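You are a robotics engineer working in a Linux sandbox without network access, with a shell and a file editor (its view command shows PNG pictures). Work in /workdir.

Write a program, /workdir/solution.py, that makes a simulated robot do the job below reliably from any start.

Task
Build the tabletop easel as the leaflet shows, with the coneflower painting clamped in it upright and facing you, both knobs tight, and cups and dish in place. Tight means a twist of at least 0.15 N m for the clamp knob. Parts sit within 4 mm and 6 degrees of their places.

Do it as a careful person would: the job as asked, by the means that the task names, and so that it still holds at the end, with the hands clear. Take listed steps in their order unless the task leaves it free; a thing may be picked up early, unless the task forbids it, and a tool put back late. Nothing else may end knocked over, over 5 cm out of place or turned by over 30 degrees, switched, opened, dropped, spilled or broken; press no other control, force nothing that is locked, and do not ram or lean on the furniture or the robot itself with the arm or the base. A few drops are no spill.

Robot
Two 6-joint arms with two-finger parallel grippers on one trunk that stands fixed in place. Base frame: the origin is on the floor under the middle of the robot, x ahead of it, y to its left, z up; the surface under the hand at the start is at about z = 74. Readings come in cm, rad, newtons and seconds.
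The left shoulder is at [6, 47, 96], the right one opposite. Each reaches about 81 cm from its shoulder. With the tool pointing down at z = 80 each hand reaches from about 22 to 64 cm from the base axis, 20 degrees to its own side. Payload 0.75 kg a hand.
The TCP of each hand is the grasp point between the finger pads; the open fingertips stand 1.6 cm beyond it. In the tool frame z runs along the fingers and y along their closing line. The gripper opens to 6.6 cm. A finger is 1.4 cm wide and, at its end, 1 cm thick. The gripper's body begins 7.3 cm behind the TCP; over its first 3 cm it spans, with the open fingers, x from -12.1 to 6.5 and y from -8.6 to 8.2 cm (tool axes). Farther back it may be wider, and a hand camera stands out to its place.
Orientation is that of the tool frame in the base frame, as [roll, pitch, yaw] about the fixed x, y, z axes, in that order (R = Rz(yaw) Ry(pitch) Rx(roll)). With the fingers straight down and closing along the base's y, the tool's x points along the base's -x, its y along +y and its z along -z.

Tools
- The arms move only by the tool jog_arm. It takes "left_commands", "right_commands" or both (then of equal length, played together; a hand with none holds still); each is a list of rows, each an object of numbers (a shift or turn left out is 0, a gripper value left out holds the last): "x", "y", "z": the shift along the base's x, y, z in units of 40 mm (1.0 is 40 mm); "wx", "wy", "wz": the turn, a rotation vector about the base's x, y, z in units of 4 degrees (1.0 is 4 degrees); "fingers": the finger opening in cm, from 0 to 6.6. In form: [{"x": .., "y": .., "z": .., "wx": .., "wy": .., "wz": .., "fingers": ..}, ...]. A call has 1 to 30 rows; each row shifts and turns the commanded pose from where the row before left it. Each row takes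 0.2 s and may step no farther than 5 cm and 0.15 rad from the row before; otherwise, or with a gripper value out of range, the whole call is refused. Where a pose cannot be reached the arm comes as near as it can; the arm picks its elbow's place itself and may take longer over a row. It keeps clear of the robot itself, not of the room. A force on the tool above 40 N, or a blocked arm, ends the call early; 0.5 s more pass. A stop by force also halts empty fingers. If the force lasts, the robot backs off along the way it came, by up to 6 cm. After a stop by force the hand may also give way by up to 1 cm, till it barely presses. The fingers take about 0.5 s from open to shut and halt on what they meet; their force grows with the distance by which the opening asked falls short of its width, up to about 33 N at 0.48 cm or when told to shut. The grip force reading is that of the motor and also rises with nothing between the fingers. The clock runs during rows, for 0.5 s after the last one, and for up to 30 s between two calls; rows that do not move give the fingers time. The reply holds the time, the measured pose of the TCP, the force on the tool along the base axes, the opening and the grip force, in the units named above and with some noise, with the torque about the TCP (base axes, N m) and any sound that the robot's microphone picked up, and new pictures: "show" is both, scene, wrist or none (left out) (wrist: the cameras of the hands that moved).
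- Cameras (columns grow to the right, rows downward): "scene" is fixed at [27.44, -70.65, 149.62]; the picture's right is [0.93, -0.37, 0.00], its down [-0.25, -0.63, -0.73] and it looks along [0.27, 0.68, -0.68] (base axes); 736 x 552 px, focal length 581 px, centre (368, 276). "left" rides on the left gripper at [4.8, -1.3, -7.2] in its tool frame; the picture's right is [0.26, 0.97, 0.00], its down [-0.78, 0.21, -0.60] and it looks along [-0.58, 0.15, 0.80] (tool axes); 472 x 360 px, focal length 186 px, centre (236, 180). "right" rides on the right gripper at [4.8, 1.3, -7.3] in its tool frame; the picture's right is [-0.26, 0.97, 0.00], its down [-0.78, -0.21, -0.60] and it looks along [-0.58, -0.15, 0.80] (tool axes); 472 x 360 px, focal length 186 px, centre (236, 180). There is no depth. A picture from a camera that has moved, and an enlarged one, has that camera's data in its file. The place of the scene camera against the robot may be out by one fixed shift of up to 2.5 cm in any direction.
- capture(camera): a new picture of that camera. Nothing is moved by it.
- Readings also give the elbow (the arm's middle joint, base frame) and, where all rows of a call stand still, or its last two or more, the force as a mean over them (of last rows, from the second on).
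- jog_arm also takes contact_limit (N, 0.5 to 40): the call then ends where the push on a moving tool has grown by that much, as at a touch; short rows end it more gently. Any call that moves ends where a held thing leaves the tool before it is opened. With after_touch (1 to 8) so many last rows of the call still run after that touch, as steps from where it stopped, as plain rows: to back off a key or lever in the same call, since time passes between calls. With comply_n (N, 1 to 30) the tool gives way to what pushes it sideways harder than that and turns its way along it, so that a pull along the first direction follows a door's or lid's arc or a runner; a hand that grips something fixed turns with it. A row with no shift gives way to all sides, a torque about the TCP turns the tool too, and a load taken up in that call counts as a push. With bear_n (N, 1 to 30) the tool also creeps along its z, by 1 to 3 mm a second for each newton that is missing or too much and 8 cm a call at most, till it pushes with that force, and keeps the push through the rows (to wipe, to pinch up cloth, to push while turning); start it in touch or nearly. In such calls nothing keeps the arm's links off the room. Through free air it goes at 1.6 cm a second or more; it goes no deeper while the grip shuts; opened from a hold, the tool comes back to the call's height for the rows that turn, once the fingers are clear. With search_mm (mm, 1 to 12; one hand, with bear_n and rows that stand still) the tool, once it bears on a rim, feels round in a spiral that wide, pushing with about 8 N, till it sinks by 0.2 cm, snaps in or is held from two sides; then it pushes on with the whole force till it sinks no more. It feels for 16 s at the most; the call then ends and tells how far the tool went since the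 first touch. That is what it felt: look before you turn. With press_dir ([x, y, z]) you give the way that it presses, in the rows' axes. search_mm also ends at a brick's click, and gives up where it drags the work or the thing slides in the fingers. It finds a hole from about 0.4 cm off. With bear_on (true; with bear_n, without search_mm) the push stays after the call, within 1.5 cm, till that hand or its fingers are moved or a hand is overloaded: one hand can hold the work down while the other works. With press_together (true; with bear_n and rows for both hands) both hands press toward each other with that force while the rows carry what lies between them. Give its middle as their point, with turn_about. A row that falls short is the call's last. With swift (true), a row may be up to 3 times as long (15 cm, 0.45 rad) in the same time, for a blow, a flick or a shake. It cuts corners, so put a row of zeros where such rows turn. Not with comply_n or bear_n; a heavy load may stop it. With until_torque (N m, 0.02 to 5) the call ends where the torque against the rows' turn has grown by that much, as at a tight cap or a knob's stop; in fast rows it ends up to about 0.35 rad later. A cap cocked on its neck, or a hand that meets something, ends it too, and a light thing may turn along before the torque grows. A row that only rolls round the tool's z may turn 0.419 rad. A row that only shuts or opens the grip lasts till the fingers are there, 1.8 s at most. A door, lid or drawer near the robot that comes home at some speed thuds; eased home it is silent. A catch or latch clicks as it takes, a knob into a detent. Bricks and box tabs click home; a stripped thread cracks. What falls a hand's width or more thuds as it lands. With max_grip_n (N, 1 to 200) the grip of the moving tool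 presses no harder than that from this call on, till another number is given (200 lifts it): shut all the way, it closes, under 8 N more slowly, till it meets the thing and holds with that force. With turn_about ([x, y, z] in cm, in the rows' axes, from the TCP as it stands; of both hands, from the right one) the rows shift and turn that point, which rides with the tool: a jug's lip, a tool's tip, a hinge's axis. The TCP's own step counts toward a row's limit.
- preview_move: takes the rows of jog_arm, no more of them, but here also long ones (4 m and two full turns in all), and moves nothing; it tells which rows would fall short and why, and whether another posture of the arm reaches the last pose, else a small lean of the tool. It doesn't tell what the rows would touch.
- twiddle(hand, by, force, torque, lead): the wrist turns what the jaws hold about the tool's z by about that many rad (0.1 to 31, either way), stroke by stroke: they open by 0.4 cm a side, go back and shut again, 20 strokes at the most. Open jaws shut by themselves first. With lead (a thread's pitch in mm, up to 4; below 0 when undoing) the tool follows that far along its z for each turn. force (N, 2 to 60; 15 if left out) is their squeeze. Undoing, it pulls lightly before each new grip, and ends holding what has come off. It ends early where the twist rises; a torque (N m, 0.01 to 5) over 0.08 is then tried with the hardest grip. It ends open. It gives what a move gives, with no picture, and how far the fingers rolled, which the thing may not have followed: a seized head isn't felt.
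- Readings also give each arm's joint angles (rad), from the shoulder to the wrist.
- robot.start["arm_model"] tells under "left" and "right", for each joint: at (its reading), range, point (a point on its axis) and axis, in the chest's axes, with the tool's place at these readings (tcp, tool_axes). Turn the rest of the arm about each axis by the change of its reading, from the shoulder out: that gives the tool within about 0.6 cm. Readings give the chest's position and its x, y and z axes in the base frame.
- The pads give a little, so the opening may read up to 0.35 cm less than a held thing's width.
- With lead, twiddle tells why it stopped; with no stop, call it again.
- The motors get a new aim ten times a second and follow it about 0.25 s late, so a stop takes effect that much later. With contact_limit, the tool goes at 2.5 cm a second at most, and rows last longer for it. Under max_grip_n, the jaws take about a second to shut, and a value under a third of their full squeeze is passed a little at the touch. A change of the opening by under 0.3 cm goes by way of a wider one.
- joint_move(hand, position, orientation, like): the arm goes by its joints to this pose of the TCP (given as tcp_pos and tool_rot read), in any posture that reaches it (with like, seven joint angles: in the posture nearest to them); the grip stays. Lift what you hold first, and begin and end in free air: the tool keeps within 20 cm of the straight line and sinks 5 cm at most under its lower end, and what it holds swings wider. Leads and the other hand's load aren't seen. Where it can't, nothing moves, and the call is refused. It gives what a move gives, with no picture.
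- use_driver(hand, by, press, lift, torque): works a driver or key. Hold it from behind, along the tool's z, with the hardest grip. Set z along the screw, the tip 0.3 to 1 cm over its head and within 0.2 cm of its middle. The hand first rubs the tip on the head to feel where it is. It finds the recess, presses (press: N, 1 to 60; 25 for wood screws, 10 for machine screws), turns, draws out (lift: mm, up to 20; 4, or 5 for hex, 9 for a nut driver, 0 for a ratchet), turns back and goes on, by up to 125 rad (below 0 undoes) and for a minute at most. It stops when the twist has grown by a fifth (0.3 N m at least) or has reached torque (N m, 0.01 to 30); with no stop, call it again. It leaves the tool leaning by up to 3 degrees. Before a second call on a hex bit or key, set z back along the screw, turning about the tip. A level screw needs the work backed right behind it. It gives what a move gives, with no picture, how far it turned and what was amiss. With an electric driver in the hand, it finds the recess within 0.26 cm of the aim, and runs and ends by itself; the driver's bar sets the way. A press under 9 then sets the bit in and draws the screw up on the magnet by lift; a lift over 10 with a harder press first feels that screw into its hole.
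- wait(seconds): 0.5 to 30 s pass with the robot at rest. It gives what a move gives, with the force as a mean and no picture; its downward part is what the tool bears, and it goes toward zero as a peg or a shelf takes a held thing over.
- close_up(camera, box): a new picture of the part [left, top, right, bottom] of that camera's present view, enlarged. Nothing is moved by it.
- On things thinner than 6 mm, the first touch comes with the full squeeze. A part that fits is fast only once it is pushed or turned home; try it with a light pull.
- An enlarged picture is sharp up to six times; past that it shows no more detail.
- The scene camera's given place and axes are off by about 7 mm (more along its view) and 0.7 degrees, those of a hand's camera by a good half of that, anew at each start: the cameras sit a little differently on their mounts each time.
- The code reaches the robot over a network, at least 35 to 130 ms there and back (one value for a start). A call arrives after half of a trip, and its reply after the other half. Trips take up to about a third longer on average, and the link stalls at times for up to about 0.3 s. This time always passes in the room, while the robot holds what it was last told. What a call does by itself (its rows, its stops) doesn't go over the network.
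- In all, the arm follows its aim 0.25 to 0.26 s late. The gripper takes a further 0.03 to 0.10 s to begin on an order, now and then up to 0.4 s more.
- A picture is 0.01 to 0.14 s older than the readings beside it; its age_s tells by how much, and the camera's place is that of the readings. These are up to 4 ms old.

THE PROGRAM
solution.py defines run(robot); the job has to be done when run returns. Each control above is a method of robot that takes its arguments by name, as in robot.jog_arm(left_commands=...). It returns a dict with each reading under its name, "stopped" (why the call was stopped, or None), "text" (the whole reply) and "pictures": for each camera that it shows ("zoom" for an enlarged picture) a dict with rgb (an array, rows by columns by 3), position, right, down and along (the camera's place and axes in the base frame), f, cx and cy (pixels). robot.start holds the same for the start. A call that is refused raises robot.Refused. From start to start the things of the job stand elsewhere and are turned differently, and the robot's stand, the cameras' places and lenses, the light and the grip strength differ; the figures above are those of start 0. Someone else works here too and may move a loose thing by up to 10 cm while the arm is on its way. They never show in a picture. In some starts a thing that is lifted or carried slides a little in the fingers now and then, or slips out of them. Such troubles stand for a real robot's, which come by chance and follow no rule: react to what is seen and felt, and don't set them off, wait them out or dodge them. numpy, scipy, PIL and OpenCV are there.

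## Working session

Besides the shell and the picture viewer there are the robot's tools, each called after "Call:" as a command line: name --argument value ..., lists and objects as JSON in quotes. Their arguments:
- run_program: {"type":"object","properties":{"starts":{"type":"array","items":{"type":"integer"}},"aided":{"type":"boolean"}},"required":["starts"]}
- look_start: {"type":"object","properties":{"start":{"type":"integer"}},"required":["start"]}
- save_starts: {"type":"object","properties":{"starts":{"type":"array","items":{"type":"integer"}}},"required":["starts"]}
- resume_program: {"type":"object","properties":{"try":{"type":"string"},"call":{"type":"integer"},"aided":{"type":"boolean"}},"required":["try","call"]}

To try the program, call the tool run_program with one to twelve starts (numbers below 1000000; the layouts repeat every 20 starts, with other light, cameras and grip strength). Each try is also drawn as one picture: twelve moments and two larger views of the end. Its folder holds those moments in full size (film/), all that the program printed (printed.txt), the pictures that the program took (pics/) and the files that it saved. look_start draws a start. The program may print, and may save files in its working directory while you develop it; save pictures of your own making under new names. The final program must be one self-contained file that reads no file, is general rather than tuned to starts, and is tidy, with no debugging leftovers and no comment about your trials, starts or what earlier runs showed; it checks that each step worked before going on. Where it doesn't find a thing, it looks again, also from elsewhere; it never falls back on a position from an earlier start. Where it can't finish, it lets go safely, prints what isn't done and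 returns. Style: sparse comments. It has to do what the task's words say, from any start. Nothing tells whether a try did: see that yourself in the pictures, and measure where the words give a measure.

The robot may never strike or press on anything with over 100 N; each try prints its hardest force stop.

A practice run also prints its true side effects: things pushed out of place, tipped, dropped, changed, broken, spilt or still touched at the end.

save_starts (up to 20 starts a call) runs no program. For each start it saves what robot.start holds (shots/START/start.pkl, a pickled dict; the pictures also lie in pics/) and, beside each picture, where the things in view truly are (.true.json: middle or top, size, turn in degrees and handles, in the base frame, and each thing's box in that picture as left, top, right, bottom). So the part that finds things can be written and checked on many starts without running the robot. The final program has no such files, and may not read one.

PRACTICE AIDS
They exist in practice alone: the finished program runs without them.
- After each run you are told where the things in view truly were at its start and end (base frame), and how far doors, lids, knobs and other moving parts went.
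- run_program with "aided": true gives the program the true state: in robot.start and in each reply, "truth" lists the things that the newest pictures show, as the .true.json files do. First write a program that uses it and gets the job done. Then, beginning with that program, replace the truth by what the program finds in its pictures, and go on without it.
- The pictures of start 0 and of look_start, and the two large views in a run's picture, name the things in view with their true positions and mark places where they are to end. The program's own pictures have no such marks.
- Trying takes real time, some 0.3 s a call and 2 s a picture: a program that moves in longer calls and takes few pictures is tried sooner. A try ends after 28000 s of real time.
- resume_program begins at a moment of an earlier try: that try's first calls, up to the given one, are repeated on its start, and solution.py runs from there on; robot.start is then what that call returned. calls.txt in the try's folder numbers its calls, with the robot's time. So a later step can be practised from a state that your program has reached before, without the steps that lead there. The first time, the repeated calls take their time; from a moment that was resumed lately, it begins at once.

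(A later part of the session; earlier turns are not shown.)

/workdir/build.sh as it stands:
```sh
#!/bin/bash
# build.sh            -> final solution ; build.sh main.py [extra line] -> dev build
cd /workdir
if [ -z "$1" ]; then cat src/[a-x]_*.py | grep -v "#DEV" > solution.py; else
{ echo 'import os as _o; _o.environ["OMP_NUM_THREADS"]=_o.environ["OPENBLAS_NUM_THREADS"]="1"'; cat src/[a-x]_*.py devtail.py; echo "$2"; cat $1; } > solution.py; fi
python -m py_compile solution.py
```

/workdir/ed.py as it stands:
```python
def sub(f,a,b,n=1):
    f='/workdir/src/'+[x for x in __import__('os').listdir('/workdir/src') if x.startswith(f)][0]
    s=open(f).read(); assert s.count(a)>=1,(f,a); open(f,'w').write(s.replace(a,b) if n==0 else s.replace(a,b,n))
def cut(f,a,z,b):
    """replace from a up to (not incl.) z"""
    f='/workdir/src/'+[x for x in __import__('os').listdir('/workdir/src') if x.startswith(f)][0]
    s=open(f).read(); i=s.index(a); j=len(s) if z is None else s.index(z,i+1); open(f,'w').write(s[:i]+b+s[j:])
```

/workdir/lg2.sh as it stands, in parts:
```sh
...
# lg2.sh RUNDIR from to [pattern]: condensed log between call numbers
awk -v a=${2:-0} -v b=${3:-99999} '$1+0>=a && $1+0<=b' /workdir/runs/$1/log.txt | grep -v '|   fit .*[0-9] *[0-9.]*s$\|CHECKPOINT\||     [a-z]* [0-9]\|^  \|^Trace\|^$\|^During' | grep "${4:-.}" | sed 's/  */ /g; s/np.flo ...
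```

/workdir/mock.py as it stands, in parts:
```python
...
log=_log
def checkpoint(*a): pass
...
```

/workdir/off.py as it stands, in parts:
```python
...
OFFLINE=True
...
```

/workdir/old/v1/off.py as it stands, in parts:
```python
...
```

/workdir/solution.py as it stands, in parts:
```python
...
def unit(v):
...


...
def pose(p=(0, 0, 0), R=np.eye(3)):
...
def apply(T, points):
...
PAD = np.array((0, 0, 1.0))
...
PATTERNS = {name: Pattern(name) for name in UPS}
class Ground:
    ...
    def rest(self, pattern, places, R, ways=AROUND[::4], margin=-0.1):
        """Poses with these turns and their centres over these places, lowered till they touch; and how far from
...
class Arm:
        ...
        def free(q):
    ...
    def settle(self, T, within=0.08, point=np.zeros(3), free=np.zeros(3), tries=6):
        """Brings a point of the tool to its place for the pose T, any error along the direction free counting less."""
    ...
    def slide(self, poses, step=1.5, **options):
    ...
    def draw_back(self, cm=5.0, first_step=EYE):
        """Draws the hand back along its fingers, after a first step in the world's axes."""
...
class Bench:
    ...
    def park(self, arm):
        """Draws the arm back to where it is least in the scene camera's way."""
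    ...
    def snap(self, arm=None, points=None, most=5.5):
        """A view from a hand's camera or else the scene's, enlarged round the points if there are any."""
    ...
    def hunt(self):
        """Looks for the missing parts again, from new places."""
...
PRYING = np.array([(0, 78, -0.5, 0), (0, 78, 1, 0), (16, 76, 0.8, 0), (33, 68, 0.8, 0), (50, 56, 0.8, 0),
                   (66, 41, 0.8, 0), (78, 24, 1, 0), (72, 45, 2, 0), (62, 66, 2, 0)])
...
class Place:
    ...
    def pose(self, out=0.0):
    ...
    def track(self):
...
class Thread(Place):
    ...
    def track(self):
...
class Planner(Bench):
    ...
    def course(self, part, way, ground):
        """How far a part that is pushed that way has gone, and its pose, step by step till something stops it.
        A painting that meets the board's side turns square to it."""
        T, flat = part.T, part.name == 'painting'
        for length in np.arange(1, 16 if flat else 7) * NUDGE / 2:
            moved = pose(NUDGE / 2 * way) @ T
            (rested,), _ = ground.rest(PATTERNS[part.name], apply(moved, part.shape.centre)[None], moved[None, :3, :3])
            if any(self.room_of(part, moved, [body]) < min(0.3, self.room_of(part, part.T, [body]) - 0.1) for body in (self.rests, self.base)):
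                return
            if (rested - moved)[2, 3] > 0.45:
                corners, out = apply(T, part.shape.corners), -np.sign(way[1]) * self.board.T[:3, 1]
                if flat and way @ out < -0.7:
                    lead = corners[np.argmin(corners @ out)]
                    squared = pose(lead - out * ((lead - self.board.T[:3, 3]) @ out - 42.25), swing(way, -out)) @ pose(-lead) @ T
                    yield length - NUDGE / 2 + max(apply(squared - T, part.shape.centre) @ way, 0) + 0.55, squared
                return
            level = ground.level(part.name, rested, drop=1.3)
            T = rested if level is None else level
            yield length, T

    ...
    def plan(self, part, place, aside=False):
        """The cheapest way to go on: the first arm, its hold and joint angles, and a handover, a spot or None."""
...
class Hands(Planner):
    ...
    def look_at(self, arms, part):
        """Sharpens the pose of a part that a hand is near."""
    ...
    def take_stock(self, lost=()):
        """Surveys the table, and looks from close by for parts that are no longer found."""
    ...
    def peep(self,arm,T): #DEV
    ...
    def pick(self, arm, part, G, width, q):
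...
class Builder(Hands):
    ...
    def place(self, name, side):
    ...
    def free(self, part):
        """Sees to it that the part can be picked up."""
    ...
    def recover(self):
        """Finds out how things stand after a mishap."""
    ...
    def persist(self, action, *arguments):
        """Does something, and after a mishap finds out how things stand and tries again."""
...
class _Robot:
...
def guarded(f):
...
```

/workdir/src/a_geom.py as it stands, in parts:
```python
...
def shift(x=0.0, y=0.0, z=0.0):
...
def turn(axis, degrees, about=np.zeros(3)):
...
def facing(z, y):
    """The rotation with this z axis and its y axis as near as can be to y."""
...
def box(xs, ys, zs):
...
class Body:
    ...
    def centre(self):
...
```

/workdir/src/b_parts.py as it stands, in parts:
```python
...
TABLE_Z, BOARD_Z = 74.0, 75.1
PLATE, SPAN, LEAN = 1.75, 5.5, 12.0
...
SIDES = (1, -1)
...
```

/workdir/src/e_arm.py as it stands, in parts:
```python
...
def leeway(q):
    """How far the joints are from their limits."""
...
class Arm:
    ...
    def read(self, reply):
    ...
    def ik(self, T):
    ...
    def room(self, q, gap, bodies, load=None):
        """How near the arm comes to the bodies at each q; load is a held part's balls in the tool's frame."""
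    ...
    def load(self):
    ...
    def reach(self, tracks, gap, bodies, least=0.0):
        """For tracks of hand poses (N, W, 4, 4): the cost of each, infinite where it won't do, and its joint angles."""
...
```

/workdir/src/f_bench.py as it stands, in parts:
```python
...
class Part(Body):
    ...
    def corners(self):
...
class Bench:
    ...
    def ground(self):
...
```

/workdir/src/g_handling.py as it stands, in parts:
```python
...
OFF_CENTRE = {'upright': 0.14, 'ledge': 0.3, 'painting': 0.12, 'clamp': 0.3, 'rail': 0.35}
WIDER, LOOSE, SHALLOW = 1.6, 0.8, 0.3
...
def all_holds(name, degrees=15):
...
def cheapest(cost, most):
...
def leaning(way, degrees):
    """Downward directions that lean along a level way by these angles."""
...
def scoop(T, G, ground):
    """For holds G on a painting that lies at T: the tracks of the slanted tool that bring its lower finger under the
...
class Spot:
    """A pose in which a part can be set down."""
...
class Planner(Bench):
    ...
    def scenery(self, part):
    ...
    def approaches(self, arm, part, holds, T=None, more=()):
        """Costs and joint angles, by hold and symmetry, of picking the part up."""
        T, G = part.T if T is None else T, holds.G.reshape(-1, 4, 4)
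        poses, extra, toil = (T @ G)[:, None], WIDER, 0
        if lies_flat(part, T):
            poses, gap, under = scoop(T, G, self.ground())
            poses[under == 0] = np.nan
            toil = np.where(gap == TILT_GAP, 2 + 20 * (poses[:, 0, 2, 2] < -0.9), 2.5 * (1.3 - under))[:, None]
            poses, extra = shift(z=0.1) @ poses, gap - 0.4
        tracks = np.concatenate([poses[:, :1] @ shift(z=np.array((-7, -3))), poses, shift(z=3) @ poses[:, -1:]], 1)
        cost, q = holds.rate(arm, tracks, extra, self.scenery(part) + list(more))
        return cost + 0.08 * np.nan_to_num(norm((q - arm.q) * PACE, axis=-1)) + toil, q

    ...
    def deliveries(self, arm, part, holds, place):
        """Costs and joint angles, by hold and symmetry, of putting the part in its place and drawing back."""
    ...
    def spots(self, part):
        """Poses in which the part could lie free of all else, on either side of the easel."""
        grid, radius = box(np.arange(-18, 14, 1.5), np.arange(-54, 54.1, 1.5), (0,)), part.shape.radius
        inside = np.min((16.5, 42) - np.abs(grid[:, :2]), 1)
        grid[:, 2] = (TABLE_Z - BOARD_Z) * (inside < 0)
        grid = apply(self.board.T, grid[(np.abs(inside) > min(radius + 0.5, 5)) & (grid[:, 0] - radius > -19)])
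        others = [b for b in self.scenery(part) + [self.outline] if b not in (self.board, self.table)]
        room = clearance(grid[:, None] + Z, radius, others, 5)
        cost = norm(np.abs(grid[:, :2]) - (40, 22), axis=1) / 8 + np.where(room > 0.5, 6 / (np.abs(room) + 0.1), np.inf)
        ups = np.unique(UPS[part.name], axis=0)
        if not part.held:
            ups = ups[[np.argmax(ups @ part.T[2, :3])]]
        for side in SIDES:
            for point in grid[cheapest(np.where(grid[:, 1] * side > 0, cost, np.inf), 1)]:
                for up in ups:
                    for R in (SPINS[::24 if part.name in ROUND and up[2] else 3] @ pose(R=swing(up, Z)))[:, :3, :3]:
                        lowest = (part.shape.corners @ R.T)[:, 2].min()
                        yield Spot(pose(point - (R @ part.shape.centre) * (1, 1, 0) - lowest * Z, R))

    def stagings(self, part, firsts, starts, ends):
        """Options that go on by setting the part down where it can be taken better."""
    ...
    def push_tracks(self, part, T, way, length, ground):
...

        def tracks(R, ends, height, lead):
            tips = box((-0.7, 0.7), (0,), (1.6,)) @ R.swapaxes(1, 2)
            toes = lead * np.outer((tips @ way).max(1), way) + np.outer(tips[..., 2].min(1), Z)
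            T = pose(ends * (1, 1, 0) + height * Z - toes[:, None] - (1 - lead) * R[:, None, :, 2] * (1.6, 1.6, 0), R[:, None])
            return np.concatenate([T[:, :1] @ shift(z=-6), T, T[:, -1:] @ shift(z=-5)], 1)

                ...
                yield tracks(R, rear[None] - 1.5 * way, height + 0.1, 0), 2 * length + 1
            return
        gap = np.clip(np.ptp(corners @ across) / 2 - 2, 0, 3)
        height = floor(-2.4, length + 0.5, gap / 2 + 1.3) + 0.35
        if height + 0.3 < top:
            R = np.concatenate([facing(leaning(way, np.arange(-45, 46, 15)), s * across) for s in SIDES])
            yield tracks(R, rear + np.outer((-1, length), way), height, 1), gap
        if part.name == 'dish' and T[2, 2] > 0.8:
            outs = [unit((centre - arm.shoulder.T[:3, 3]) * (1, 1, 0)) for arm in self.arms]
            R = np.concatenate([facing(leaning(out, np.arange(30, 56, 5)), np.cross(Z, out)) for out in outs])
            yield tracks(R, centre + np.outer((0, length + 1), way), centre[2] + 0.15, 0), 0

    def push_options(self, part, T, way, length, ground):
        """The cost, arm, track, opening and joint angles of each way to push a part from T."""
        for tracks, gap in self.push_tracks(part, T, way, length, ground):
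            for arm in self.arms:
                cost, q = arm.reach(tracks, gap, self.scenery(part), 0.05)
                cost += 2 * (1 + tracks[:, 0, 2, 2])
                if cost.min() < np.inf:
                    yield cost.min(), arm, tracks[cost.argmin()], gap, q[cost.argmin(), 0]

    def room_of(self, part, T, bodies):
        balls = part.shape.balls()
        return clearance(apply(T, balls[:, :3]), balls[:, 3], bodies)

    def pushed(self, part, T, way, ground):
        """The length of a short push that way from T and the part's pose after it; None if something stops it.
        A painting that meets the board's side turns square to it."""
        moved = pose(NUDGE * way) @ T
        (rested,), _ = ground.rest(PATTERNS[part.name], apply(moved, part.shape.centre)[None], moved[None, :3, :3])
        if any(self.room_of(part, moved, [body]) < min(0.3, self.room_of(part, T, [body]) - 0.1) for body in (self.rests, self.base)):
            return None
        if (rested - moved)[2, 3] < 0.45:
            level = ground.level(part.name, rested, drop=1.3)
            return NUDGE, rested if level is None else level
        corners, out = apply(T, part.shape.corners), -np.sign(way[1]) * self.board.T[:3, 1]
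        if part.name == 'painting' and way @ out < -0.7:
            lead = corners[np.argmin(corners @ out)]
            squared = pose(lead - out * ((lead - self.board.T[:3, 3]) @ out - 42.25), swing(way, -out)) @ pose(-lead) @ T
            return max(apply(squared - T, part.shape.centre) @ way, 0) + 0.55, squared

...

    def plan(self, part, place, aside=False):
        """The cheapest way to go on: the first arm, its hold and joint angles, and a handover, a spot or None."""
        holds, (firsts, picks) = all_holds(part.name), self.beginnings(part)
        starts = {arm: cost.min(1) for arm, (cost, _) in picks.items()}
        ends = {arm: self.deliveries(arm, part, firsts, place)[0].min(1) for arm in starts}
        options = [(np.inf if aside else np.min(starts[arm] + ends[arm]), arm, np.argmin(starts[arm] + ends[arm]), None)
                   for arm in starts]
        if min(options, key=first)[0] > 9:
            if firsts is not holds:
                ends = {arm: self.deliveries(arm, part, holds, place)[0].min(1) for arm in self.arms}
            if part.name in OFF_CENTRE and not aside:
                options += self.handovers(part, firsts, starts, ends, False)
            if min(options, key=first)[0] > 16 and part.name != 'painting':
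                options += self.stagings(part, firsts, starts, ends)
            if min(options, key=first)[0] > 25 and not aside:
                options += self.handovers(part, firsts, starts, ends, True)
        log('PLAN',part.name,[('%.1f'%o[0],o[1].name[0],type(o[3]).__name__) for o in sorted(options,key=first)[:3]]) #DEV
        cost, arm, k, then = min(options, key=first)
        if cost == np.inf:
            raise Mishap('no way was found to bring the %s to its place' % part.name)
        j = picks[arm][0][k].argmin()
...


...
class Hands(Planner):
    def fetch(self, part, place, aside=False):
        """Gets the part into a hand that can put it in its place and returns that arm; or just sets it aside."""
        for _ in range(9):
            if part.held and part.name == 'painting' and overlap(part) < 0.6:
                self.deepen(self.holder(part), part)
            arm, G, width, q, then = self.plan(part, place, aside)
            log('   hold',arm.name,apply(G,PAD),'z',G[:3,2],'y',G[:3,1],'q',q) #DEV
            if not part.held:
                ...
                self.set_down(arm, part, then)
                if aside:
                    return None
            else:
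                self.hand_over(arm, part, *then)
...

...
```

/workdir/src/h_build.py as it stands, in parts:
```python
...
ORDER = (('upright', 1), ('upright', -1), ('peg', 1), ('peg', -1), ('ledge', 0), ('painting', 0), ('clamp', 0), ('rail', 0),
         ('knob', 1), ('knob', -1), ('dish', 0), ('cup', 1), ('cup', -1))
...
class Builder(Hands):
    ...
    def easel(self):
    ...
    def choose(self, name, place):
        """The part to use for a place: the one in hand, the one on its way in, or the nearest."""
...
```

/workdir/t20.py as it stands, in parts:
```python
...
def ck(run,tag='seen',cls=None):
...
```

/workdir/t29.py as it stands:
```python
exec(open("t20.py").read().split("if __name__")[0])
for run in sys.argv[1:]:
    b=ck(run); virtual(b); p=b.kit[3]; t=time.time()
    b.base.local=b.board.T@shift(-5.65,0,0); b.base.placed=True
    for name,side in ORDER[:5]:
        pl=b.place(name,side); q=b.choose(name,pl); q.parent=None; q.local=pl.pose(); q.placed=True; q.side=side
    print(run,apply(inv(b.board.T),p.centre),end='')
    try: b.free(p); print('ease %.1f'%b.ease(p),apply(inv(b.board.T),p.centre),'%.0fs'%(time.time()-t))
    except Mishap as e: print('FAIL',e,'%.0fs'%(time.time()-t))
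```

```bash
cd /workdir; cat > t36.py <<'EOF'
exec(open("t20.py").read().split("if __name__")[0])
b=ck(sys.argv[1]); p=b.kit[3]; a=b.arms[0]; g=b.ground(); h=all_holds('painting'); G=h.G[:,0]
print(len(G))
T=b.board.T@shift(4,36.5,0.2)@turn(Y,90)@shift(z=-5.5)
print(T[2,:3]); 
for q in b.parts:
    if q is not p and q.centre[1]>10: q.found=False
tr,gap,under=scoop(T,G,g); k=np.flatnonzero(under>0); print(k,gap[k],under[k])
for i in k[:6]:
    poses=shift(z=.1)@tr[i]; tracks=np.concatenate([poses[:1]@shift(z=np.array((-7,-3))),poses])
    q=a.ik(tracks)[:,0]
    print('lee',leeway(q),'\nq4',q[:,4],'\nroom',a.room(np.nan_to_num(q),gap[i],b.scenery(p)))
    for body in b.fixed: print(body.name,a.room(np.nan_to_num(q),gap[i],[body]).min(),end=' ')
    print()
EOF
python t36.py 025_start14;python t36.py 025_start19
```

```text
1248
[-1.  0.  0.]
[ 74  75  76  77 128 129 130 131 182 183 184 185] [3.6 3.6 3.6 3.6 3.6 3.6 3.6 3.6 3.6 3.6 3.6 3.6] [1.7 1.7 1.7 1.7 1.7 1.7 1.7 1.7 1.7 1.7 1.7 1.7]
lee [0.47 0.45 0.43 0.44 0.45 0.47 0.59 0.77 0.87 0.91 0.91] 
q4 [1.42 1.33 1.27 1.24 1.29 1.36 1.33 1.19 1.08 1.03 1.  ] 
room [-1.    1.69  0.1   0.1   1.24  2.51  3.    3.    3.    3.    3.  ]
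board 1.099999999145922 rests 3.0 leaflet 3.0 table 0.0999999999819039 room -1.000320873578863 trunk 3.0 
lee [0.47 0.45 0.43 0.44 0.45 0.47 0.59 0.77 0.87 0.91 0.91] 
q4 [1.42 1.33 1.27 1.24 1.29 1.36 1.33 1.19 1.08 1.03 1.  ] 
room [-1.    1.69  0.1   0.1   1.24  2.51  3.    3.    3.    3.    3.  ]
board 1.0999999994459273 rests 3.0 leaflet 3.0 table 0.09999999998188969 room -1.0003208738788683 trunk 3.0 
lee [ 0.41  0.45  0.43  0.44  0.45  0.47  0.48  0.53  0.29  0.1  -0.03] 
q4 [1.42 1.33 1.27 1.24 1.29 1.36 1.33 1.19 1.08 1.03 1.  ] 
room [-1.    1.69  0.1   0.1   1.24  2.51  3.    3.    3.    3.    3.  ]
board 1.0999999991479257 rests 3.0 leaflet 3.0 table 0.09999999997739906 room -1.0003208735788771 trunk 3.0 
lee [ 0.41  0.45  0.43  0.44  0.45  0.47  0.48  0.53  0.29  0.1  -0.03] 
q4 [1.42 1.33 1.27 1.24 1.29 1.36 1.33 1.19 1.08 1.03 1.  ] 
room [-1.    1.69  0.1   0.1   1.24  2.51  3.    3.    3.    3.    3.  ]
board 1.0999999994479168 rests 3.0 leaflet 3.0 table 0.09999999997738485 room -1.0003208738788825 trunk 3.0 
lee [0.43 0.41 0.39 0.4  0.41 0.43 0.55 0.72 0.82 0.85 0.85] 
q4 [1.44 1.35 1.3  1.26 1.32 1.38 1.35 1.22 1.11 1.06 1.03] 
room [-1.    1.69  0.1   0.1   1.24  2.51  3.    3.    3.    3.    3.  ]
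board 1.0999999991482383 rests 3.0 leaflet 3.0 table 0.09999999997646114 room -1.000320873581165 trunk 3.0 
lee [0.43 0.41 0.39 0.4  0.41 0.43 0.55 0.72 0.82 0.85 0.85] 
q4 [1.44 1.35 1.3  1.26 1.32 1.38 1.35 1.22 1.11 1.06 1.03] 
room [-1.    1.69  0.1   0.1   1.24  2.51  3.    3.    3.    3.    3.  ]
board 1.0999999994482295 rests 3.0 leaflet 3.0 table 0.09999999997646114 room -1.0003208738811704 trunk 3.0 
1248
[-1.  0.  0.]
[ 74  75  76  77 128 129 130 131 182 183 184 185] [3.6 3.6 3.6 3.6 3.6 3.6 3.6 3.6 3.6 3.6 3.6 3.6] [1.7 1.7 1.7 1.7 1.7 1.7 1.7 1.7 1.7 1.7 1.7 1.7]
lee [0.34 0.34 0.34 0.36 0.37 0.38 0.51 0.69 0.83 0.88 0.9 ] 
q4 [1.64 1.54 1.47 1.43 1.49 1.56 1.53 1.39 1.26 1.18 1.12] 
room [-1.    1.69  0.1   0.1   1.24  2.51  3.    3.    3.    3.    3.  ]
board 1.0999999991310574 rests 3.0 leaflet 3.0 table 0.09999999997683062 room -1.0003208735734486 trunk 3.0 
lee [0.34 0.34 0.34 0.36 0.37 0.38 0.51 0.69 0.83 0.88 0.9 ] 
q4 [1.64 1.54 1.47 1.43 1.49 1.56 1.53 1.39 1.26 1.18 1.12] 
room [-1.    1.69  0.1   0.1   1.24  2.51  3.    3.    3.    3.    3.  ]
board 1.0999999994310627 rests 3.0 leaflet 3.0 table 0.09999999997683062 room -1.000320873873454 trunk 3.0 
lee [0.18 0.29 0.34 0.36 0.35 0.28 0.29 0.38 0.43 0.28 0.17] 
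q4 [1.64 1.54 1.47 1.43 1.49 1.56 1.53 1.39 1.26 1.18 1.12] 
room [-1.    1.69  0.1   0.1   1.24  2.51  3.    3.    3.    3.    3.  ]
board 1.0999999991330611 rests 3.0 leaflet 3.0 table 0.09999999997275211 room -1.0003208735734486 trunk 3.0 
lee [0.18 0.29 0.34 0.36 0.35 0.28 0.29 0.38 0.43 0.28 0.17] 
q4 [1.64 1.54 1.47 1.43 1.49 1.56 1.53 1.39 1.26 1.18 1.12] 
room [-1.    1.69  0.1   0.1   1.24  2.51  3.    3.    3.    3.    3.  ]
board 1.0999999994330523 rests 3.0 leaflet 3.0 table 0.09999999997278053 room -1.0003208738734397 trunk 3.0 
lee [0.29 0.3  0.29 0.32 0.32 0.34 0.46 0.64 0.77 0.83 0.85] 
q4 [1.67 1.57 1.5  1.46 1.51 1.58 1.55 1.41 1.28 1.2  1.15] 
room [-1.    1.69  0.1   0.1   1.24  2.51  3.    3.    3.    3.    3.  ]
board 1.0999999991342122 rests 3.0 leaflet 3.0 table 0.09999999997151576 room -1.0003208735764897 trunk 3.0 
lee [0.29 0.3  0.29 0.32 0.32 0.34 0.46 0.64 0.77 0.83 0.85] 
q4 [1.67 1.57 1.5  1.46 1.51 1.58 1.55 1.41 1.28 1.2  1.15] 
room [-1.    1.69  0.1   0.1   1.24  2.51  3.    3.    3.    3.    3.  ]
board 1.0999999994342176 rests 3.0 leaflet 3.0 table 0.09999999997151576 room -1.0003208738764808 trunk 3.0 
```

```bash
cd /workdir; cat > t22.py <<'EOF'
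from ed import *
sub('g',"poses, extra, toil = (T @ G)[:, None], WIDER, 0","poses, extra, toil, start = (T @ G)[:, None], WIDER, 0, (T @ G)[:, None] @ shift(z=-7)")
sub('g',"poses, extra = shift(z=0.1) @ poses, gap - 0.4","poses, extra, start = shift(z=0.1) @ poses, gap - 0.4, shift(z=3.5) @ poses[:, :1] @ shift(z=-3)")
sub('g',"tracks = np.concatenate([poses[:, :1] @ shift(z=np.array((-7, -3))), poses,","tracks = np.concatenate([start, poses[:, :1] @ shift(z=-2.8), poses,")
EOF
python t22.py; python t29.py 025_start8 025_start18 025_start38 025_start19 025_start39 025_start1 025_start21 025_start14 024_start34 025_start17 024_start37 | sed 's/push painting //g'
```

```text
025_start8 [ 2.5  44.05 -0.08][19 [ 2. -1.]][18 [ 1. -0.]][15 [-1. -2.]][11 [-0. -1.]]ease 6.0 [ 4.99 39.13  0.2 ] 25s
025_start18 [ 4.72 45.98 -0.06][12 [-0. -3.]][10 [-0. -3.]][9 [-0. -3.]]ease 5.3 [ 3.78 38.24  0.2 ] 28s
025_start38 [ 4.65 45.94  0.09][12 [-0. -3.]][10 [-0. -3.]][9 [-0. -3.]]ease 5.5 [ 3.72 38.2   0.2 ] 24s
025_start19 [ 2.43 46.91 -0.43][18 [1. 0.]][14 [ 0. -3.]][12 [3. 0.]][9 [ 0. -3.]][8 [ 0. -1.]]ease 5.0 [ 6.65 40.61  0.2 ] 35s
025_start39 [ 2.24 46.9  -0.14][14 [ 0. -3.]][12 [3. 0.]][11 [1. 0.]][9 [ 0. -3.]][8 [ 0. -1.]]ease 4.9 [ 6.46 40.6   0.2 ] 36s
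025_start1 [10.62 29.27  0.27][24 [-1.  2.]][21 [-1.  2.]][17 [-1.  2.]][12 [-1.  2.]]ease 5.1 [ 7.45 39.18  0.2 ] 38s
025_start21 [10.67 29.23  0.19][24 [-1.  2.]][21 [-1.  2.]][17 [-1.  2.]][12 [-1.  2.]]ease 5.1 [ 7.56 39.15  0.2 ] 40s
025_start14 [ 5.15 43.18  0.08][15 [ 0. -3.]][12 [ 0. -3.]]ease 5.2 [ 5.59 38.    0.2 ] 23s
024_start34 [ 5.17 43.22 -0.01][13 [ 0. -3.]][12 [ 0. -3.]]ease 5.2 [ 5.62 38.04  0.2 ] 27s
025_start17 [-0.51 42.86  0.27][10 [ 2. -2.]]ease 5.7 [ 1.45 41.15  0.2 ] 5s
024_start37 [-0.52 42.84  0.28][10 [ 2. -2.]]ease 5.8 [ 1.44 41.13  0.2 ] 4s
```

```bash
cd /workdir; cat > t22.py <<'EOF'
from ed import *
sub('g',"""        (rested,), _ = ground.rest(PATTERNS[part.name], apply(moved, part.shape.centre)[None], moved[None, :3, :3])
""","""        both = np.array([T, moved])
        (here, rested), _ = ground.rest(PATTERNS[part.name], apply(both, part.shape.centre), both[:, :3, :3])
""")
sub('g',"if (rested - moved)[2, 3] < 0.45:","if (rested - here)[2, 3] < 0.45:")
EOF
python t22.py; python t29.py 025_start19 025_start39 | sed 's/push painting //g'
cat > exp8.py <<'EOF'
_scoop=scoop
def scoop_p(T,G,ground):
    tr,gap,under=_scoop(T,G,ground)
    return tr,gap,under*(-tr[:,0,2,2]>.95)
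def pry(robot,n):
    global scoop
    scoop=scoop_p
    b=Builder(robot); b.persist(b.get_bearings); checkpoint('seen'); p=b.kit[3]; pl=b.place('painting',0)
    VAR=[(89,.45),(89,1.0),(84,.3),(89,.2),(70,.45),(84,.6),(89,.7),(78,.3),(95,.5),(89,1.6)]
    if n%40>20: VAR=VAR[::-1]
    def scoop_up(arm,part,G):
        s,pre=VAR[k]; PRYING[:]=[(0,s,-.5,0),(0,s,pre,0),(1,s,pre,0),(2,s,pre,0),(4,s,pre,0),(8,s-2,pre,0),(16,s-6,pre,0),(26,s-14,pre,0),(38,s-26,pre,0)]
        arm.slide(scoop(part.T, G[None], b.ground())[0][0, 0] @ shift(z=-2.6), 2)
        b.look_at([arm], part)
        (track,), (gap,), (under,) = scoop(part.T, G[None], b.ground())
        arm.settle(shift(z=.5)@track[0],.15,PAD); arm.settle(shift(z=.03)@track[0],.07,PAD)
        log('VARIANT',s,pre,(arm.T-track[0])[:3,3],arm.force)
        pts=np.vstack([part.corners,part.corners+6*Z])
        for j in range(1,9):
            arm.slide(shift(z=-.05*(j==1))@track[j],0.5,pressing=True); b.peep(arm,track[j])
            if j in (1,4,6,8): b.snap(None,pts)
        arm.slide(shift(z=.3)@track[7:3:-1],.8,pressing=True); arm.draw_back(6,pose(.5*unit((track[0]-track[1])[:3,3])))
        raise KeyError
    b.scoop_up=scoop_up; keep=PRYING.copy()
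    for k in range(len(VAR)):
        try:
            PRYING[:]=keep
            log('TRIAL',k,'at',apply(inv(b.board.T),p.centre),'up',p.T[2,:3])
            if not p.found: b.hunt()
            b.free(p)
            while not p.held:
                arm,G,w,q,then=b.plan(p,pl); b.pick(arm,p,G,w,q)
        except KeyError:
            b.park(arm); b.find_board_again=0; b.take_stock([p])
        except Mishap as e:
            log('MISHAP',e); b.recover()
_run=run
def run(robot):
    n=int(_os.getcwd().split('start')[-1])
    guarded(lambda:pry(_Robot(robot),n) if n in PRY_ else _run(_Robot(robot)))
EOF
./build.sh exp8.py "PRY_=(19,39)"; python - <<'EOF'
import re
s=open('/workdir/solution.py').read(); print(len(s))
EOF
timeout 500 python mock.py 025_start17 2>&1 | tail -25 | cut -c1-160
```

```text
025_start19 [ 2.43 46.91 -0.43][18 [1. 0.]][14 [ 0. -3.]][12 [3. 0.]][9 [ 0. -3.]][8 [ 0. -1.]]ease 5.0 [ 6.65 40.61  0.2 ] 51s
025_start39 [ 2.24 46.9  -0.14][14 [ 0. -3.]][12 [3. 0.]][11 [1. 0.]][9 [ 0. -3.]][8 [ 0. -1.]]ease 4.9 [ 6.46 40.6   0.2 ] 50s
150436
722 1531| PLAN knob [('8.0', 'l', 'Spot'), ('inf', 'l', 'NoneType')]
722 1531|    hold left [-0.    0.    1.05] z [-0.  0. -1.] y [ 0.5   0.87 -0.  ] q [-0.63  0.52  1.76  0.04  0.84 -0.11]
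727 1539| PLAN knob [('9.3', 'l', 'Spot'), ('inf', 'l', 'NoneType'), ('inf', 'r', 'NoneType')]
727 1539|    hold left [0.   0.   1.05] z [ 0. -0. -1.] y [0.5  0.87 0.  ] q [-0.63  0.44  1.73  0.04  0.94 -0.11]
730 1544|    closing, off by [ 0.  0. -0.] [0 0 0]
731 1545|    gap 2.58 for 2.68
732 1547| PLAN knob [('8.0', 'l', 'Spot'), ('inf', 'l', 'NoneType')]
732 1547|    hold left [-0.    0.    1.05] z [-0.  0. -1.] y [ 0.5   0.87 -0.  ] q [-0.63  0.52  1.76  0.04  0.84 -0.11]
737 1555| PLAN knob [('9.3', 'l', 'Spot'), ('inf', 'l', 'NoneType'), ('inf', 'r', 'NoneType')]
737 1555|    hold left [0.   0.   1.05] z [ 0. -0. -1.] y [0.5  0.87 0.  ] q [-0.63  0.44  1.73  0.04  0.94 -0.11]
740 1560|    closing, off by [ 0.  0. -0.] [0 0 0]
741 1561|    gap 2.58 for 2.68
742 1563| PLAN knob [('8.0', 'l', 'Spot'), ('inf', 'l', 'NoneType')]
742 1563|    hold left [-0.    0.    1.05] z [-0.  0. -1.] y [ 0.5   0.87 -0.  ] q [-0.63  0.52  1.76  0.04  0.84 -0.11]
747 1571| MISHAP the knob could not be taken hold of
Traceback (most recent call last):
  File "/workdir/mock.py", line 60, in <module>
    b=mock(run); t=time.time(); print(b.build());
                                      ~~~~~~~^^
  File "/workdir/src/h_build.py", line 437, in build
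    self.persist(self.next_step)
    ~~~~~~~~~~~~^^^^^^^^^^^^^^^^
  File "/workdir/src/h_build.py", line 417, in persist
    raise Stuck(reason)
Stuck: the knob could not be taken hold of
```

```bash
cd /workdir; timeout 500 python mock.py 025_start17 > /tmp/m17.txt 2>&1; grep -n "STEP\|MISHAP\|REST" /tmp/m17.txt | head -30 | cut -c1-140; cat > t36.py <<'EOF'
exec(open("t20.py").read().split("if __name__")[0])
b=ck(sys.argv[1]); b.base.local=b.board.T@shift(-5.65,0,0); b.base.placed=True
for name,side in ORDER[:8]:
    pl=b.place(name,side); q=b.choose(name,pl); q.parent=None; q.local=pl.pose(); q.placed=True; q.side=side
p=b.kit[10]; h=all_holds('knob'); B0=b.board.local
for x in (44,46,48,50):
  for y in (-9,-4,0,4,9):
    D=shift(x,y,BOARD_Z)@inv(b.board.T); b.board.local=D@b.board.local
    for q in b.kit: q.local=D@q.local
    print(x,y,[ (s,a.name[0],int(np.isfinite(b.deliveries(a,p,h,b.place('knob',s))[0].min(1)).sum())) for s in SIDES for a in b.arms])
EOF
python t36.py 025_start17
```

```text
2:0 0| STEP upright 1
14:14 39|    REST upright [-0.    0.01 -0.1   0.    0.    0.01]
16:14 39| STEP upright -1
29:30 85|    REST upright [-0.    0.01 -0.1   0.    0.    0.02]
31:30 85| STEP peg 1
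44:45 124|    REST peg [-0.01  0.01 -0.1   0.01  0.   -0.01]
46:45 124| STEP peg -1
59:61 164|    REST peg [-0.01 -0.01 -0.1  -0.01  0.    0.01]
61:61 164| STEP ledge 0
83:90 239|    REST ledge [-0.01  0.   -0.11  0.01  0.01 -0.01]
85:90 239| STEP painting 0
108:123 325|    REST painting [-0.01  0.   -0.1   0.    0.   -0.01]
110:123 325| STEP clamp 0
123:139 364|    REST clamp [-0.  -0.  -0.1 -0.   0.   0. ]
125:139 364| STEP rail 0
142:162 421|    REST rail [-0.01  0.   -0.1   0.   -0.   -0.01]
144:162 421| STEP knob 1
167:194 505|    REST knob [ -0.11  -0.12   0.13   0.03   0.02 -59.87]
199:246 668| STEP knob -1
228:291 751| MISHAP the knob could not be taken hold of
230:294 757| STEP knob -1
257:339 833| MISHAP the knob could not be taken hold of
269:348 859| STEP knob -1
298:393 935| MISHAP the knob could not be taken hold of
300:396 941| STEP knob -1
327:441 1017| MISHAP the knob could not be taken hold of
339:450 1044| STEP knob -1
368:495 1120| MISHAP the knob could not be taken hold of
370:498 1126| STEP knob -1
397:543 1202| MISHAP the knob could not be taken hold of
44 -9 [(1, 'l', 22), (1, 'r', 4), (-1, 'l', 0), (-1, 'r', 54)]
44 -4 [(1, 'l', 30), (1, 'r', 4), (-1, 'l', 0), (-1, 'r', 46)]
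44 0 [(1, 'l', 42), (1, 'r', 0), (-1, 'l', 0), (-1, 'r', 34)]
44 4 [(1, 'l', 46), (1, 'r', 0), (-1, 'l', 4), (-1, 'r', 22)]
44 9 [(1, 'l', 48), (1, 'r', 0), (-1, 'l', 14), (-1, 'r', 10)]
46 -9 [(1, 'l', 8), (1, 'r', 4), (-1, 'l', 0), (-1, 'r', 46)]
46 -4 [(1, 'l', 22), (1, 'r', 4), (-1, 'l', 0), (-1, 'r', 46)]
46 0 [(1, 'l', 34), (1, 'r', 0), (-1, 'l', 0), (-1, 'r', 30)]
46 4 [(1, 'l', 46), (1, 'r', 0), (-1, 'l', 4), (-1, 'r', 22)]
46 9 [(1, 'l', 48), (1, 'r', 0), (-1, 'l', 4), (-1, 'r', 6)]
48 -9 [(1, 'l', 8), (1, 'r', 4), (-1, 'l', 0), (-1, 'r', 46)]
48 -4 [(1, 'l', 14), (1, 'r', 4), (-1, 'l', 0), (-1, 'r', 42)]
48 0 [(1, 'l', 30), (1, 'r', 4), (-1, 'l', 4), (-1, 'r', 22)]
48 4 [(1, 'l', 42), (1, 'r', 0), (-1, 'l', 0), (-1, 'r', 10)]
48 9 [(1, 'l', 46), (1, 'r', 0), (-1, 'l', 4), (-1, 'r', 10)]
50 -9 [(1, 'l', 10), (1, 'r', 4), (-1, 'l', 0), (-1, 'r', 42)]
50 -4 [(1, 'l', 6), (1, 'r', 4), (-1, 'l', 0), (-1, 'r', 38)]
50 0 [(1, 'l', 34), (1, 'r', 0), (-1, 'l', 0), (-1, 'r', 30)]
50 4 [(1, 'l', 38), (1, 'r', 0), (-1, 'l', 4), (-1, 'r', 8)]
50 9 [(1, 'l', 42), (1, 'r', 0), (-1, 'l', 4), (-1, 'r', 10)]
```

```bash
cd /workdir; cat > t22.py <<'EOF'
from ed import *
sub('g',"def plan(self, part, place, aside=False):","def plan(self, part, place, aside=False, staged=0):")
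sub('g',"options += self.stagings(part, firsts, starts, ends)","options += [(cost + 12 * staged, *rest) for cost, *rest in self.stagings(part, firsts, starts, ends)]")
sub('g',"""        for _ in range(9):
            if part.held and part.name == 'painting'""","""        staged = 0
        for _ in range(10):
            if part.held and part.name == 'painting'""")
sub('g',"self.plan(part, place, aside)","self.plan(part, place, aside, staged)")
sub('g',"""                if aside:
                    return None
""","""                staged += 1
                if aside:
                    return None
""")
EOF
python t22.py; (python t20.py 025_start17 025_start14 025_start1 | sed 's/push painting //g') & (python t20.py 025_start19 025_start8 022_start2| sed 's/push painting //g'); wait
```

```text
== 025_start19 [47.   8.7] []
l_cup r_kno   upr:l  upr:l  peg:l  peg:r  led:r>l  pai:[18 [1. 0.]][14 [ 0. -3.]][12 [3. 0.]][9 [ 0. -3.]][8 [ 0. -1.]]l>r  cla:r  rai:r>l  kno:r_kno r>l  kno:r>l>r  dis:r_dis r  cup:l  cup:l 195s
== 025_start8 [44.9 -1.1] []
l_kno 
  FAIL room no push for knob
  upr:l  upr:l  peg:l  peg:r  led:r  pai:[19 [ 2. -1.]][18 [ 1. -0.]][15 [-1. -2.]][11 [-0. -1.]]l>r  cla:r>l  rai:r  kno:
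  FAIL knob 1 [63.  -4.8 74.8] up [ 0. -0.  1.] left pick 0 goal 30 right pick 0 goal 0 no push for knob
  kno:l>r  dis:r  cup:l  cup:l 67s
== 022_start2 [49.8 -7.4] []
l_peg   upr:l  upr:l>r  peg:l  peg:l  led:r>l  pai:l  cla:r  rai:r>l  kno:l_kno l  kno:r  dis:r  cup:l  cup:l 36s
== 025_start17 [44.2  3.8] []
  upr:l  upr:l  peg:l  peg:r  led:r>l  pai:[10 [ 2. -2.]]l  cla:r  rai:r>l  kno:r_kno r>l  kno:l_kno l  dis:r_dis r  cup:l  cup:l 116s
== 025_start14 [47.   0.3] []
l_kno   upr:l  upr:l  peg:r  peg:l  led:r>l  pai:[15 [ 0. -3.]][12 [ 0. -3.]]l>r  cla:r  rai:r  kno:l_kno l  kno:l>r  dis:r_dis r  cup:l  cup:l 79s
== 025_start1 [49.8 -6. ] []
r_dis   upr:l  upr:l>r  peg:l  peg:r  led:r>l  pai:[24 [-1.  2.]][21 [-1.  2.]][17 [-1.  2.]][12 [-1.  2.]]l>r  cla:r>l  rai:r>l  kno:l>r>l  kno:r  dis:r  cup:l  cup:l 107s
```

```bash
cd /workdir; grep -h "PLAN \(knob\|peg\|cup\|dish\).*tuple" runs/0{18,19,20,21,22}*/log.txt | cut -c1-150 | head -20; python t20.py 024_start8 025_start28 | sed 's/push painting //g'; python - <<'EOF'
import json,glob
for n in range(20):
    t=json.load(open(glob.glob(f'/workdir/shots/{n}/pics/*scene*.true.json')[0]))
    t=t['things'] if isinstance(t,dict) and 'things' in t else t
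    bd=[x for x in t if x['name']=='easel board'][0]['centre']
    print(n,[round(v) for v in bd[:2]],*[(x['name'].split()[-1][:3],round(x['centre'][0]-bd[0]),round(x['centre'][1]-bd[1])) for x in t if x['name'] in('clamp knob','stop peg','water cup','porcelain dish')])
EOF
```

```text
== 024_start8 [44.9 -1.1] []
l_kno 
  FAIL room no push for knob
  upr:l  upr:l  peg:l  peg:r  led:r>l  pai:[19 [ 2. -1.]][18 [ 1. -0.]][15 [-1. -2.]][11 [-0. -1.]]l>r  cla:r>l  rai:r  kno:
  FAIL knob 1 [63.  -4.8 74.8] up [-0.  0.  1.] left pick 0 goal 30 right pick 0 goal 0 no push for knob
  kno:l>r  dis:r  cup:l  cup:l 63s
== 025_start28 [46.3  0.3] []
r_rai l_kno r_kno   upr:l  upr:l  peg:l  peg:r  led:r  pai:[19 [ 2. -1.]][18 [ 1. -0.]][15 [-1. -2.]][11 [-0. -1.]]l>r  cla:r>l  rai:r  kno:l  kno:r  dis:r  cup:l  cup:l 82s
0 [50, -6] ('peg', 5, -30) ('cup', 12, 45) ('peg', 16, -6) ('cup', 18, 21) ('dis', 9, -17) ('kno', 9, -3) ('kno', 10, -25)
1 [50, -7] ('peg', 14, 16) ('cup', 17, 41) ('peg', 20, -28) ('cup', 3, 46) ('dis', 19, -6) ('kno', -2, 24) ('kno', 8, -16)
2 [50, -6] ('peg', -6, 23) ('cup', 15, 43) ('peg', 6, 11) ('cup', 4, 31) ('dis', 21, -21) ('kno', 20, -12) ('kno', 14, 11)
3 [46, -1] ('peg', 18, 6) ('cup', 18, 45) ('peg', -5, 23) ('cup', 6, 30) ('dis', 20, -4) ('kno', 9, -10)
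4 [46, -1] ('peg', 10, -17) ('cup', 9, 48) ('peg', -12, -15) ('cup', 18, 18) ('dis', 7, -23) ('kno', 16, 25) ('kno', 20, -17)
5 [45, 2] ('peg', 8, -20) ('cup', 18, 22) ('peg', 21, -5) ('cup', 0, 48) ('dis', 22, -17) ('kno', 14, 14) ('kno', 9, -8)
6 [46, 9] ('peg', 8, -3) ('cup', 4, 35) ('peg', 14, -30) ('cup', 18, 18) ('dis', 13, -10) ('kno', 16, 11) ('kno', 21, 0)
7 [46, 7] ('peg', 8, -11) ('cup', 16, 18) ('peg', 12, 1) ('cup', 17, 37) ('dis', 18, -30) ('kno', 13, 6) ('kno', 8, 3)
8 [46, -1] ('peg', -2, -13) ('cup', 14, 43) ('peg', 16, 14) ('cup', -11, 40) ('dis', -10, -16) ('kno', 9, -1) ('kno', 18, -4)
9 [46, 9] ('peg', 15, -13) ('cup', 14, 40) ('peg', -1, -20) ('cup', 6, 29) ('dis', 9, -13) ('kno', 14, 23) ('kno', 20, 1)
10 [46, -1] ('peg', -17, 19) ('cup', 5, 32) ('peg', 15, 16) ('cup', 18, 10) ('dis', 21, -19) ('kno', -15, 24) ('kno', 2, -18)
11 [46, -1] ('peg', 6, 30) ('cup', 16, 41) ('peg', 17, -28) ('cup', 15, 35) ('dis', 12, -9) ('kno', 18, 9) ('kno', 12, 1)
12 [46, -1] ('peg', 11, 7) ('cup', 6, 46) ('peg', 7, 4) ('cup', 16, 27) ('dis', 19, -17) ('kno', 10, -20) ('kno', 18, -28)
13 [50, -6] ('peg', 6, 33) ('cup', 10, 48) ('peg', -18, 8) ('cup', -2, 44) ('dis', 13, -29) ('kno', 14, 36) ('kno', 18, 22)
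14 [46, -1] ('peg', 20, 29) ('cup', 18, 18) ('peg', 18, -15) ('cup', 5, 30) ('dis', 22, -7) ('kno', -19, 1) ('kno', 19, 6)
15 [49, -6] ('peg', 21, -16) ('cup', 16, 19) ('peg', 20, -22) ('cup', 5, 29) ('dis', 12, -20) ('kno', 16, -6) ('kno', 23, -12)
16 [44, -3] ('peg', 3, 30) ('cup', 17, 47) ('peg', 16, 21) ('cup', 14, 28) ('dis', 19, -27) ('kno', 15, 4) ('kno', 18, -3)
17 [44, 4] ('peg', 15, -22) ('cup', 14, 35) ('peg', -4, 27) ('cup', 16, 21) ('dis', 20, -8) ('kno', 21, 28) ('kno', 10, -11)
18 [46, 9] ('peg', 13, 15) ('cup', 14, 29) ('peg', 16, -23) ('cup', 20, 4) ('dis', 19, -14) ('kno', 10, 1) ('kno', 9, -12)
19 [46, 9] ('peg', 17, -20) ('cup', 8, 6) ('peg', 1, 25) ('cup', 18, 14) ('dis', 20, -26) ('kno', 15, -14) ('kno', 21, -16)
```

```bash
cd /workdir; cat > t22.py <<'EOF'
from ed import *
cut('g',"        cost = norm(np.abs(grid[:, :2]) - (40, 22)","        ups = np.unique",'''        cramped = np.where(room > 0.5, 6 / (np.abs(room) + 0.1), np.inf)
        costs = [norm(grid[:, :2] - (40, 22 * side), axis=1) / 8 + np.where(grid[:, 1] * side > 0, cramped, np.inf) for side in SIDES]
        costs += [norm(grid[:, :2] - (30, 0), axis=1) + cramped] * (part.name not in OFF_CENTRE)
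''')
cut('g',"        for side in SIDES:\n            for point in grid[cheapest","                for up in ups",'''        for cost in costs:
            for point in grid[cheapest(cost, 1)]:
''')
sub('g','''free of all else, on either side of the easel."""''','''free of all else: on either side of the easel, and where both hands reach."""''')
cut('g',"        def tracks(R, ends, height, lead):","    def push_options",'''        outs = [unit((centre - arm.shoulder.T[:3, 3]) * (1, 1, 0)) for arm in self.arms]
        far = np.concatenate([facing(leaning(out, np.arange(30, 56, 5)), np.cross(Z, out)) for out in outs])

        def tracks(R, ends, height, half):
            tips = box((-0.7, 0.7), (-half, half), (1.6,)) @ R.swapaxes(1, 2)
            toes = np.outer((tips @ way).max(1) * (half > 0), way) + np.outer(tips[..., 2].min(1), Z)
            toes += R[:, :, 2] * (1.6, 1.6, 0) - np.outer(1.6 * (R[:, :, 2] @ way) * (half > 0), way)
            T = pose(ends * (1, 1, 0) + height * Z - toes[:, None], R[:, None])
            return np.concatenate([T[:, :1] @ shift(z=-6), T, T[:, -1:] @ shift(z=-5)], 1)

        if part.name == 'painting':
            strip = rear + np.outer(np.linspace(-3.2 - length, 0.3 + length, 20), way)[:, None] + np.outer((-1, 0, 1), across)
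            height, span = ground.height(strip).max(), np.ptp(corners[along < along.min() + 0.5, 2])
            if height + 0.3 < top - (span - 0.4) / 2 < height + 1.9:
                R = np.concatenate([facing(leaning(across, np.arange(-30, 31, 10)), s * way) for s in SIDES])
                yield tracks(R, rear[None] - 1.5 * way, height + 0.1, 0), 2 * length + 1
            return
        gap, ends = np.clip(np.ptp(corners @ across) / 2 - 2, 0, 3), rear + np.outer((-1, length), way)
        R = np.concatenate([facing(leaning(way, np.arange(-45, 46, 15)), s * across) for s in SIDES])
        heights = np.linspace(corners[:, 2].min() + 0.35, min(top, corners[:, 2].min() + 1.8) - 0.3, 3)
        yield np.concatenate([tracks(R, ends, height, gap / 2 + 1) for height in heights]), gap
        yield np.concatenate([tracks(far, ends, height, 1) for height in heights]), 0
        if part.name == 'dish' and T[2, 2] > 0.8:
            yield tracks(far, centre + np.outer((0, length + 1), way), centre[2] + 0.15, 0), 0

''')
sub('g',"cost += 2 * (1 + tracks[:, 0, 2, 2])","cost += 2 * (1 + tracks[:, 0, 2, 2]) + tracks[:, 1, 2, 3] - tracks[:, 1, 2, 3].min()")
EOF
python t22.py; sed -n '/def push_tracks/,/def push_options/p' src/g_handling.py | head -14; (python t20.py 025_start17 025_start8 | sed 's/push painting //g') & (python t20.py 025_start19 025_start1| sed 's/push painting //g'); wait
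```

```text
    def push_tracks(self, part, T, way, length, ground):
        """Kinds of track on which the fingertips push a part from T that far along the ground, with their opening.
        The painting is so thin that they stand on the ground behind it and push by opening."""
        across, corners, centre = np.cross(Z, way), apply(T, part.shape.corners), apply(T, part.shape.centre)
        along = (corners - centre) @ way
        rear, top = centre + along.min() * way, corners[along < along.min() + 0.5, 2].max()

        outs = [unit((centre - arm.shoulder.T[:3, 3]) * (1, 1, 0)) for arm in self.arms]
        far = np.concatenate([facing(leaning(out, np.arange(30, 56, 5)), np.cross(Z, out)) for out in outs])

        def tracks(R, ends, height, half):
            tips = box((-0.7, 0.7), (-half, half), (1.6,)) @ R.swapaxes(1, 2)
            toes = np.outer((tips @ way).max(1) * (half > 0), way) + np.outer(tips[..., 2].min(1), Z)
            toes += R[:, :, 2] * (1.6, 1.6, 0) - np.outer(1.6 * (R[:, :, 2] @ way) * (half > 0), way)
== 025_start17 [44.2  3.8] []
  upr:l  upr:l  peg:l  peg:r  led:r>l  pai:[10 [ 2. -2.]]l  cla:r  rai:r>l  kno:r_kno l  kno:l_kno l  dis:r_dis r  cup:l  cup:l 107s
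== 025_start8 [44.9 -1.1] []
l_kno [push knob 10 [ 0. -6.]]  upr:l  upr:l  peg:l  peg:r  led:r  pai:[19 [ 2. -1.]][18 [ 1. -0.]][15 [-1. -2.]][11 [-0. -1.]]l>r  cla:r>l  rai:r  kno:r_kno l  kno:l>r  dis:r  cup:l  cup:l 75s
== 025_start19 [47.   8.7] []
l_cup r_kno   upr:l  upr:l  peg:l  peg:r  led:r>l  pai:[18 [1. 0.]][14 [ 0. -3.]][12 [3. 0.]][9 [ 0. -3.]][8 [ 0. -1.]]l>r  cla:r  rai:r>l  kno:r_kno l  kno:r>l_kno r  dis:r_dis l  cup:l  cup:l 155s
== 025_start1 [49.8 -6. ] []
r_dis   upr:l  upr:l>r  peg:l  peg:r  led:r>l  pai:[24 [-1.  2.]][21 [-1.  2.]][17 [-1.  2.]][12 [-1.  2.]]l>r  cla:r>l  rai:r>l  kno:l_kno l  kno:r  dis:r  cup:l  cup:l 68s
```

```bash
cd /workdir; cat > t36.py <<'EOF'
exec(open("t20.py").read().split("if __name__")[0])
b=ck(sys.argv[1]); b.base.local=b.board.T@shift(-5.65,0,0); b.base.placed=True
for name,side in ORDER[:8]:
    pl=b.place(name,side); q=b.choose(name,pl); q.parent=None; q.local=pl.pose(); q.placed=True; q.side=side
p=b.kit[10]; h=all_holds('knob')
for q in b.kit:
    if not q.placed and q is not p: q.found=False
for x,y,z in [(-12,-14,0),(-12,14,0),(-8,-14,0),(-8,14,0),(-7.2,0,PLATE),(-8,3,PLATE),(-12,0,PLATE-.7),(-13.5,-22,0)]:
    T=b.board.T@shift(x,y,z); s=Spot(T); out=[]
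    for a in b.arms:
        ap=b.approaches(a,p,h,T)[0].min(1); put=b.deliveries(a,p,h,s)[0].min(1)
        out+=[a.name[0],'put %d %.1f'%(np.isfinite(put).sum(),put.min()),'on %.1f %.1f |'%tuple((ap+b.deliveries(a,p,h,b.place('knob',sd))[0].min(1)).min() for sd in SIDES)]
    print(x,y,*out)
pl=b.place('knob',-1)
for a in b.arms:
    c=b.deliveries(a,p,h,pl)[0].min(1); print(a.name,[(int(np.degrees(np.arccos(-h.G[k,0,2,2]))),h.width[k],round(c[k],1)) for k in cheapest(c,60)[::3]])
EOF
python t36.py 025_start19 | sed 's/np.float64//g'; python t36.py 025_start8| sed 's/np.float64//g'
```

```text
-12 -14 l put 22 1.1 on 3.2 inf | r put 28 0.8 on inf inf |
-12 14 l put 24 0.8 on 2.9 3.4 | r put 0 inf on inf inf |
-8 -14 l put 20 1.4 on 3.5 4.5 | r put 24 0.9 on inf inf |
-8 14 l put 24 0.9 on 3.3 4.1 | r put 0 inf on inf inf |
-7.2 0 l put 12 1.3 on 3.5 3.5 | r put 12 1.7 on inf inf |
-8 3 l put 14 1.3 on 3.5 3.4 | r put 14 1.8 on inf inf |
-12 0 l put 0 inf on inf inf | r put 0 inf on inf inf |
-13.5 -22 l put 12 1.5 on 3.2 3.9 | r put 24 0.7 on inf inf |
left [(45, (2.68), (1.3)), (45, (2.68), (2.2))]
right [(104, (2.68), (3.4)), (120, (2.68), (3.9)), (104, (2.68), (7.0))]
-12 -14 l put 8 1.9 on 6.1 inf | r put 26 0.7 on inf 3.4 |
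-12 14 l put 24 0.8 on 3.4 inf | r put 8 1.9 on inf 4.1 |
-8 -14 l put 2 2.7 on inf inf | r put 24 0.8 on inf 3.4 |
-8 14 l put 24 0.9 on 3.7 inf | r put 0 inf on inf inf |
-7.2 0 l put 12 1.4 on 3.5 inf | r put 12 1.4 on inf 3.8 |
-8 3 l put 14 1.4 on 3.5 inf | r put 14 1.4 on inf 3.8 |
-12 0 l put 0 inf on inf inf | r put 0 inf on inf inf |
-13.5 -22 l put 0 inf on inf inf | r put 24 0.8 on inf 3.4 |
left []
right [(44, (2.68), (1.3)), (30, (2.68), (1.4)), (75, (2.68), (1.7)), (90, (2.68), (1.7)), (59, (2.68), (1.8)), (104, (2.68), (1.9)), (105, (2.68), (2.2)), (30, (2.68), (2.3)), (75, (2.68), (2.6)), (90, (2.68), (2.6)), (59, (2.68), (2.7)), (104, (2.68), (2.9)), (105, (2.68), (3.3)), (119, (2.68), (3.5)), (45, (2.68), (5.0)), (44, (2.68), (5.8))]
```

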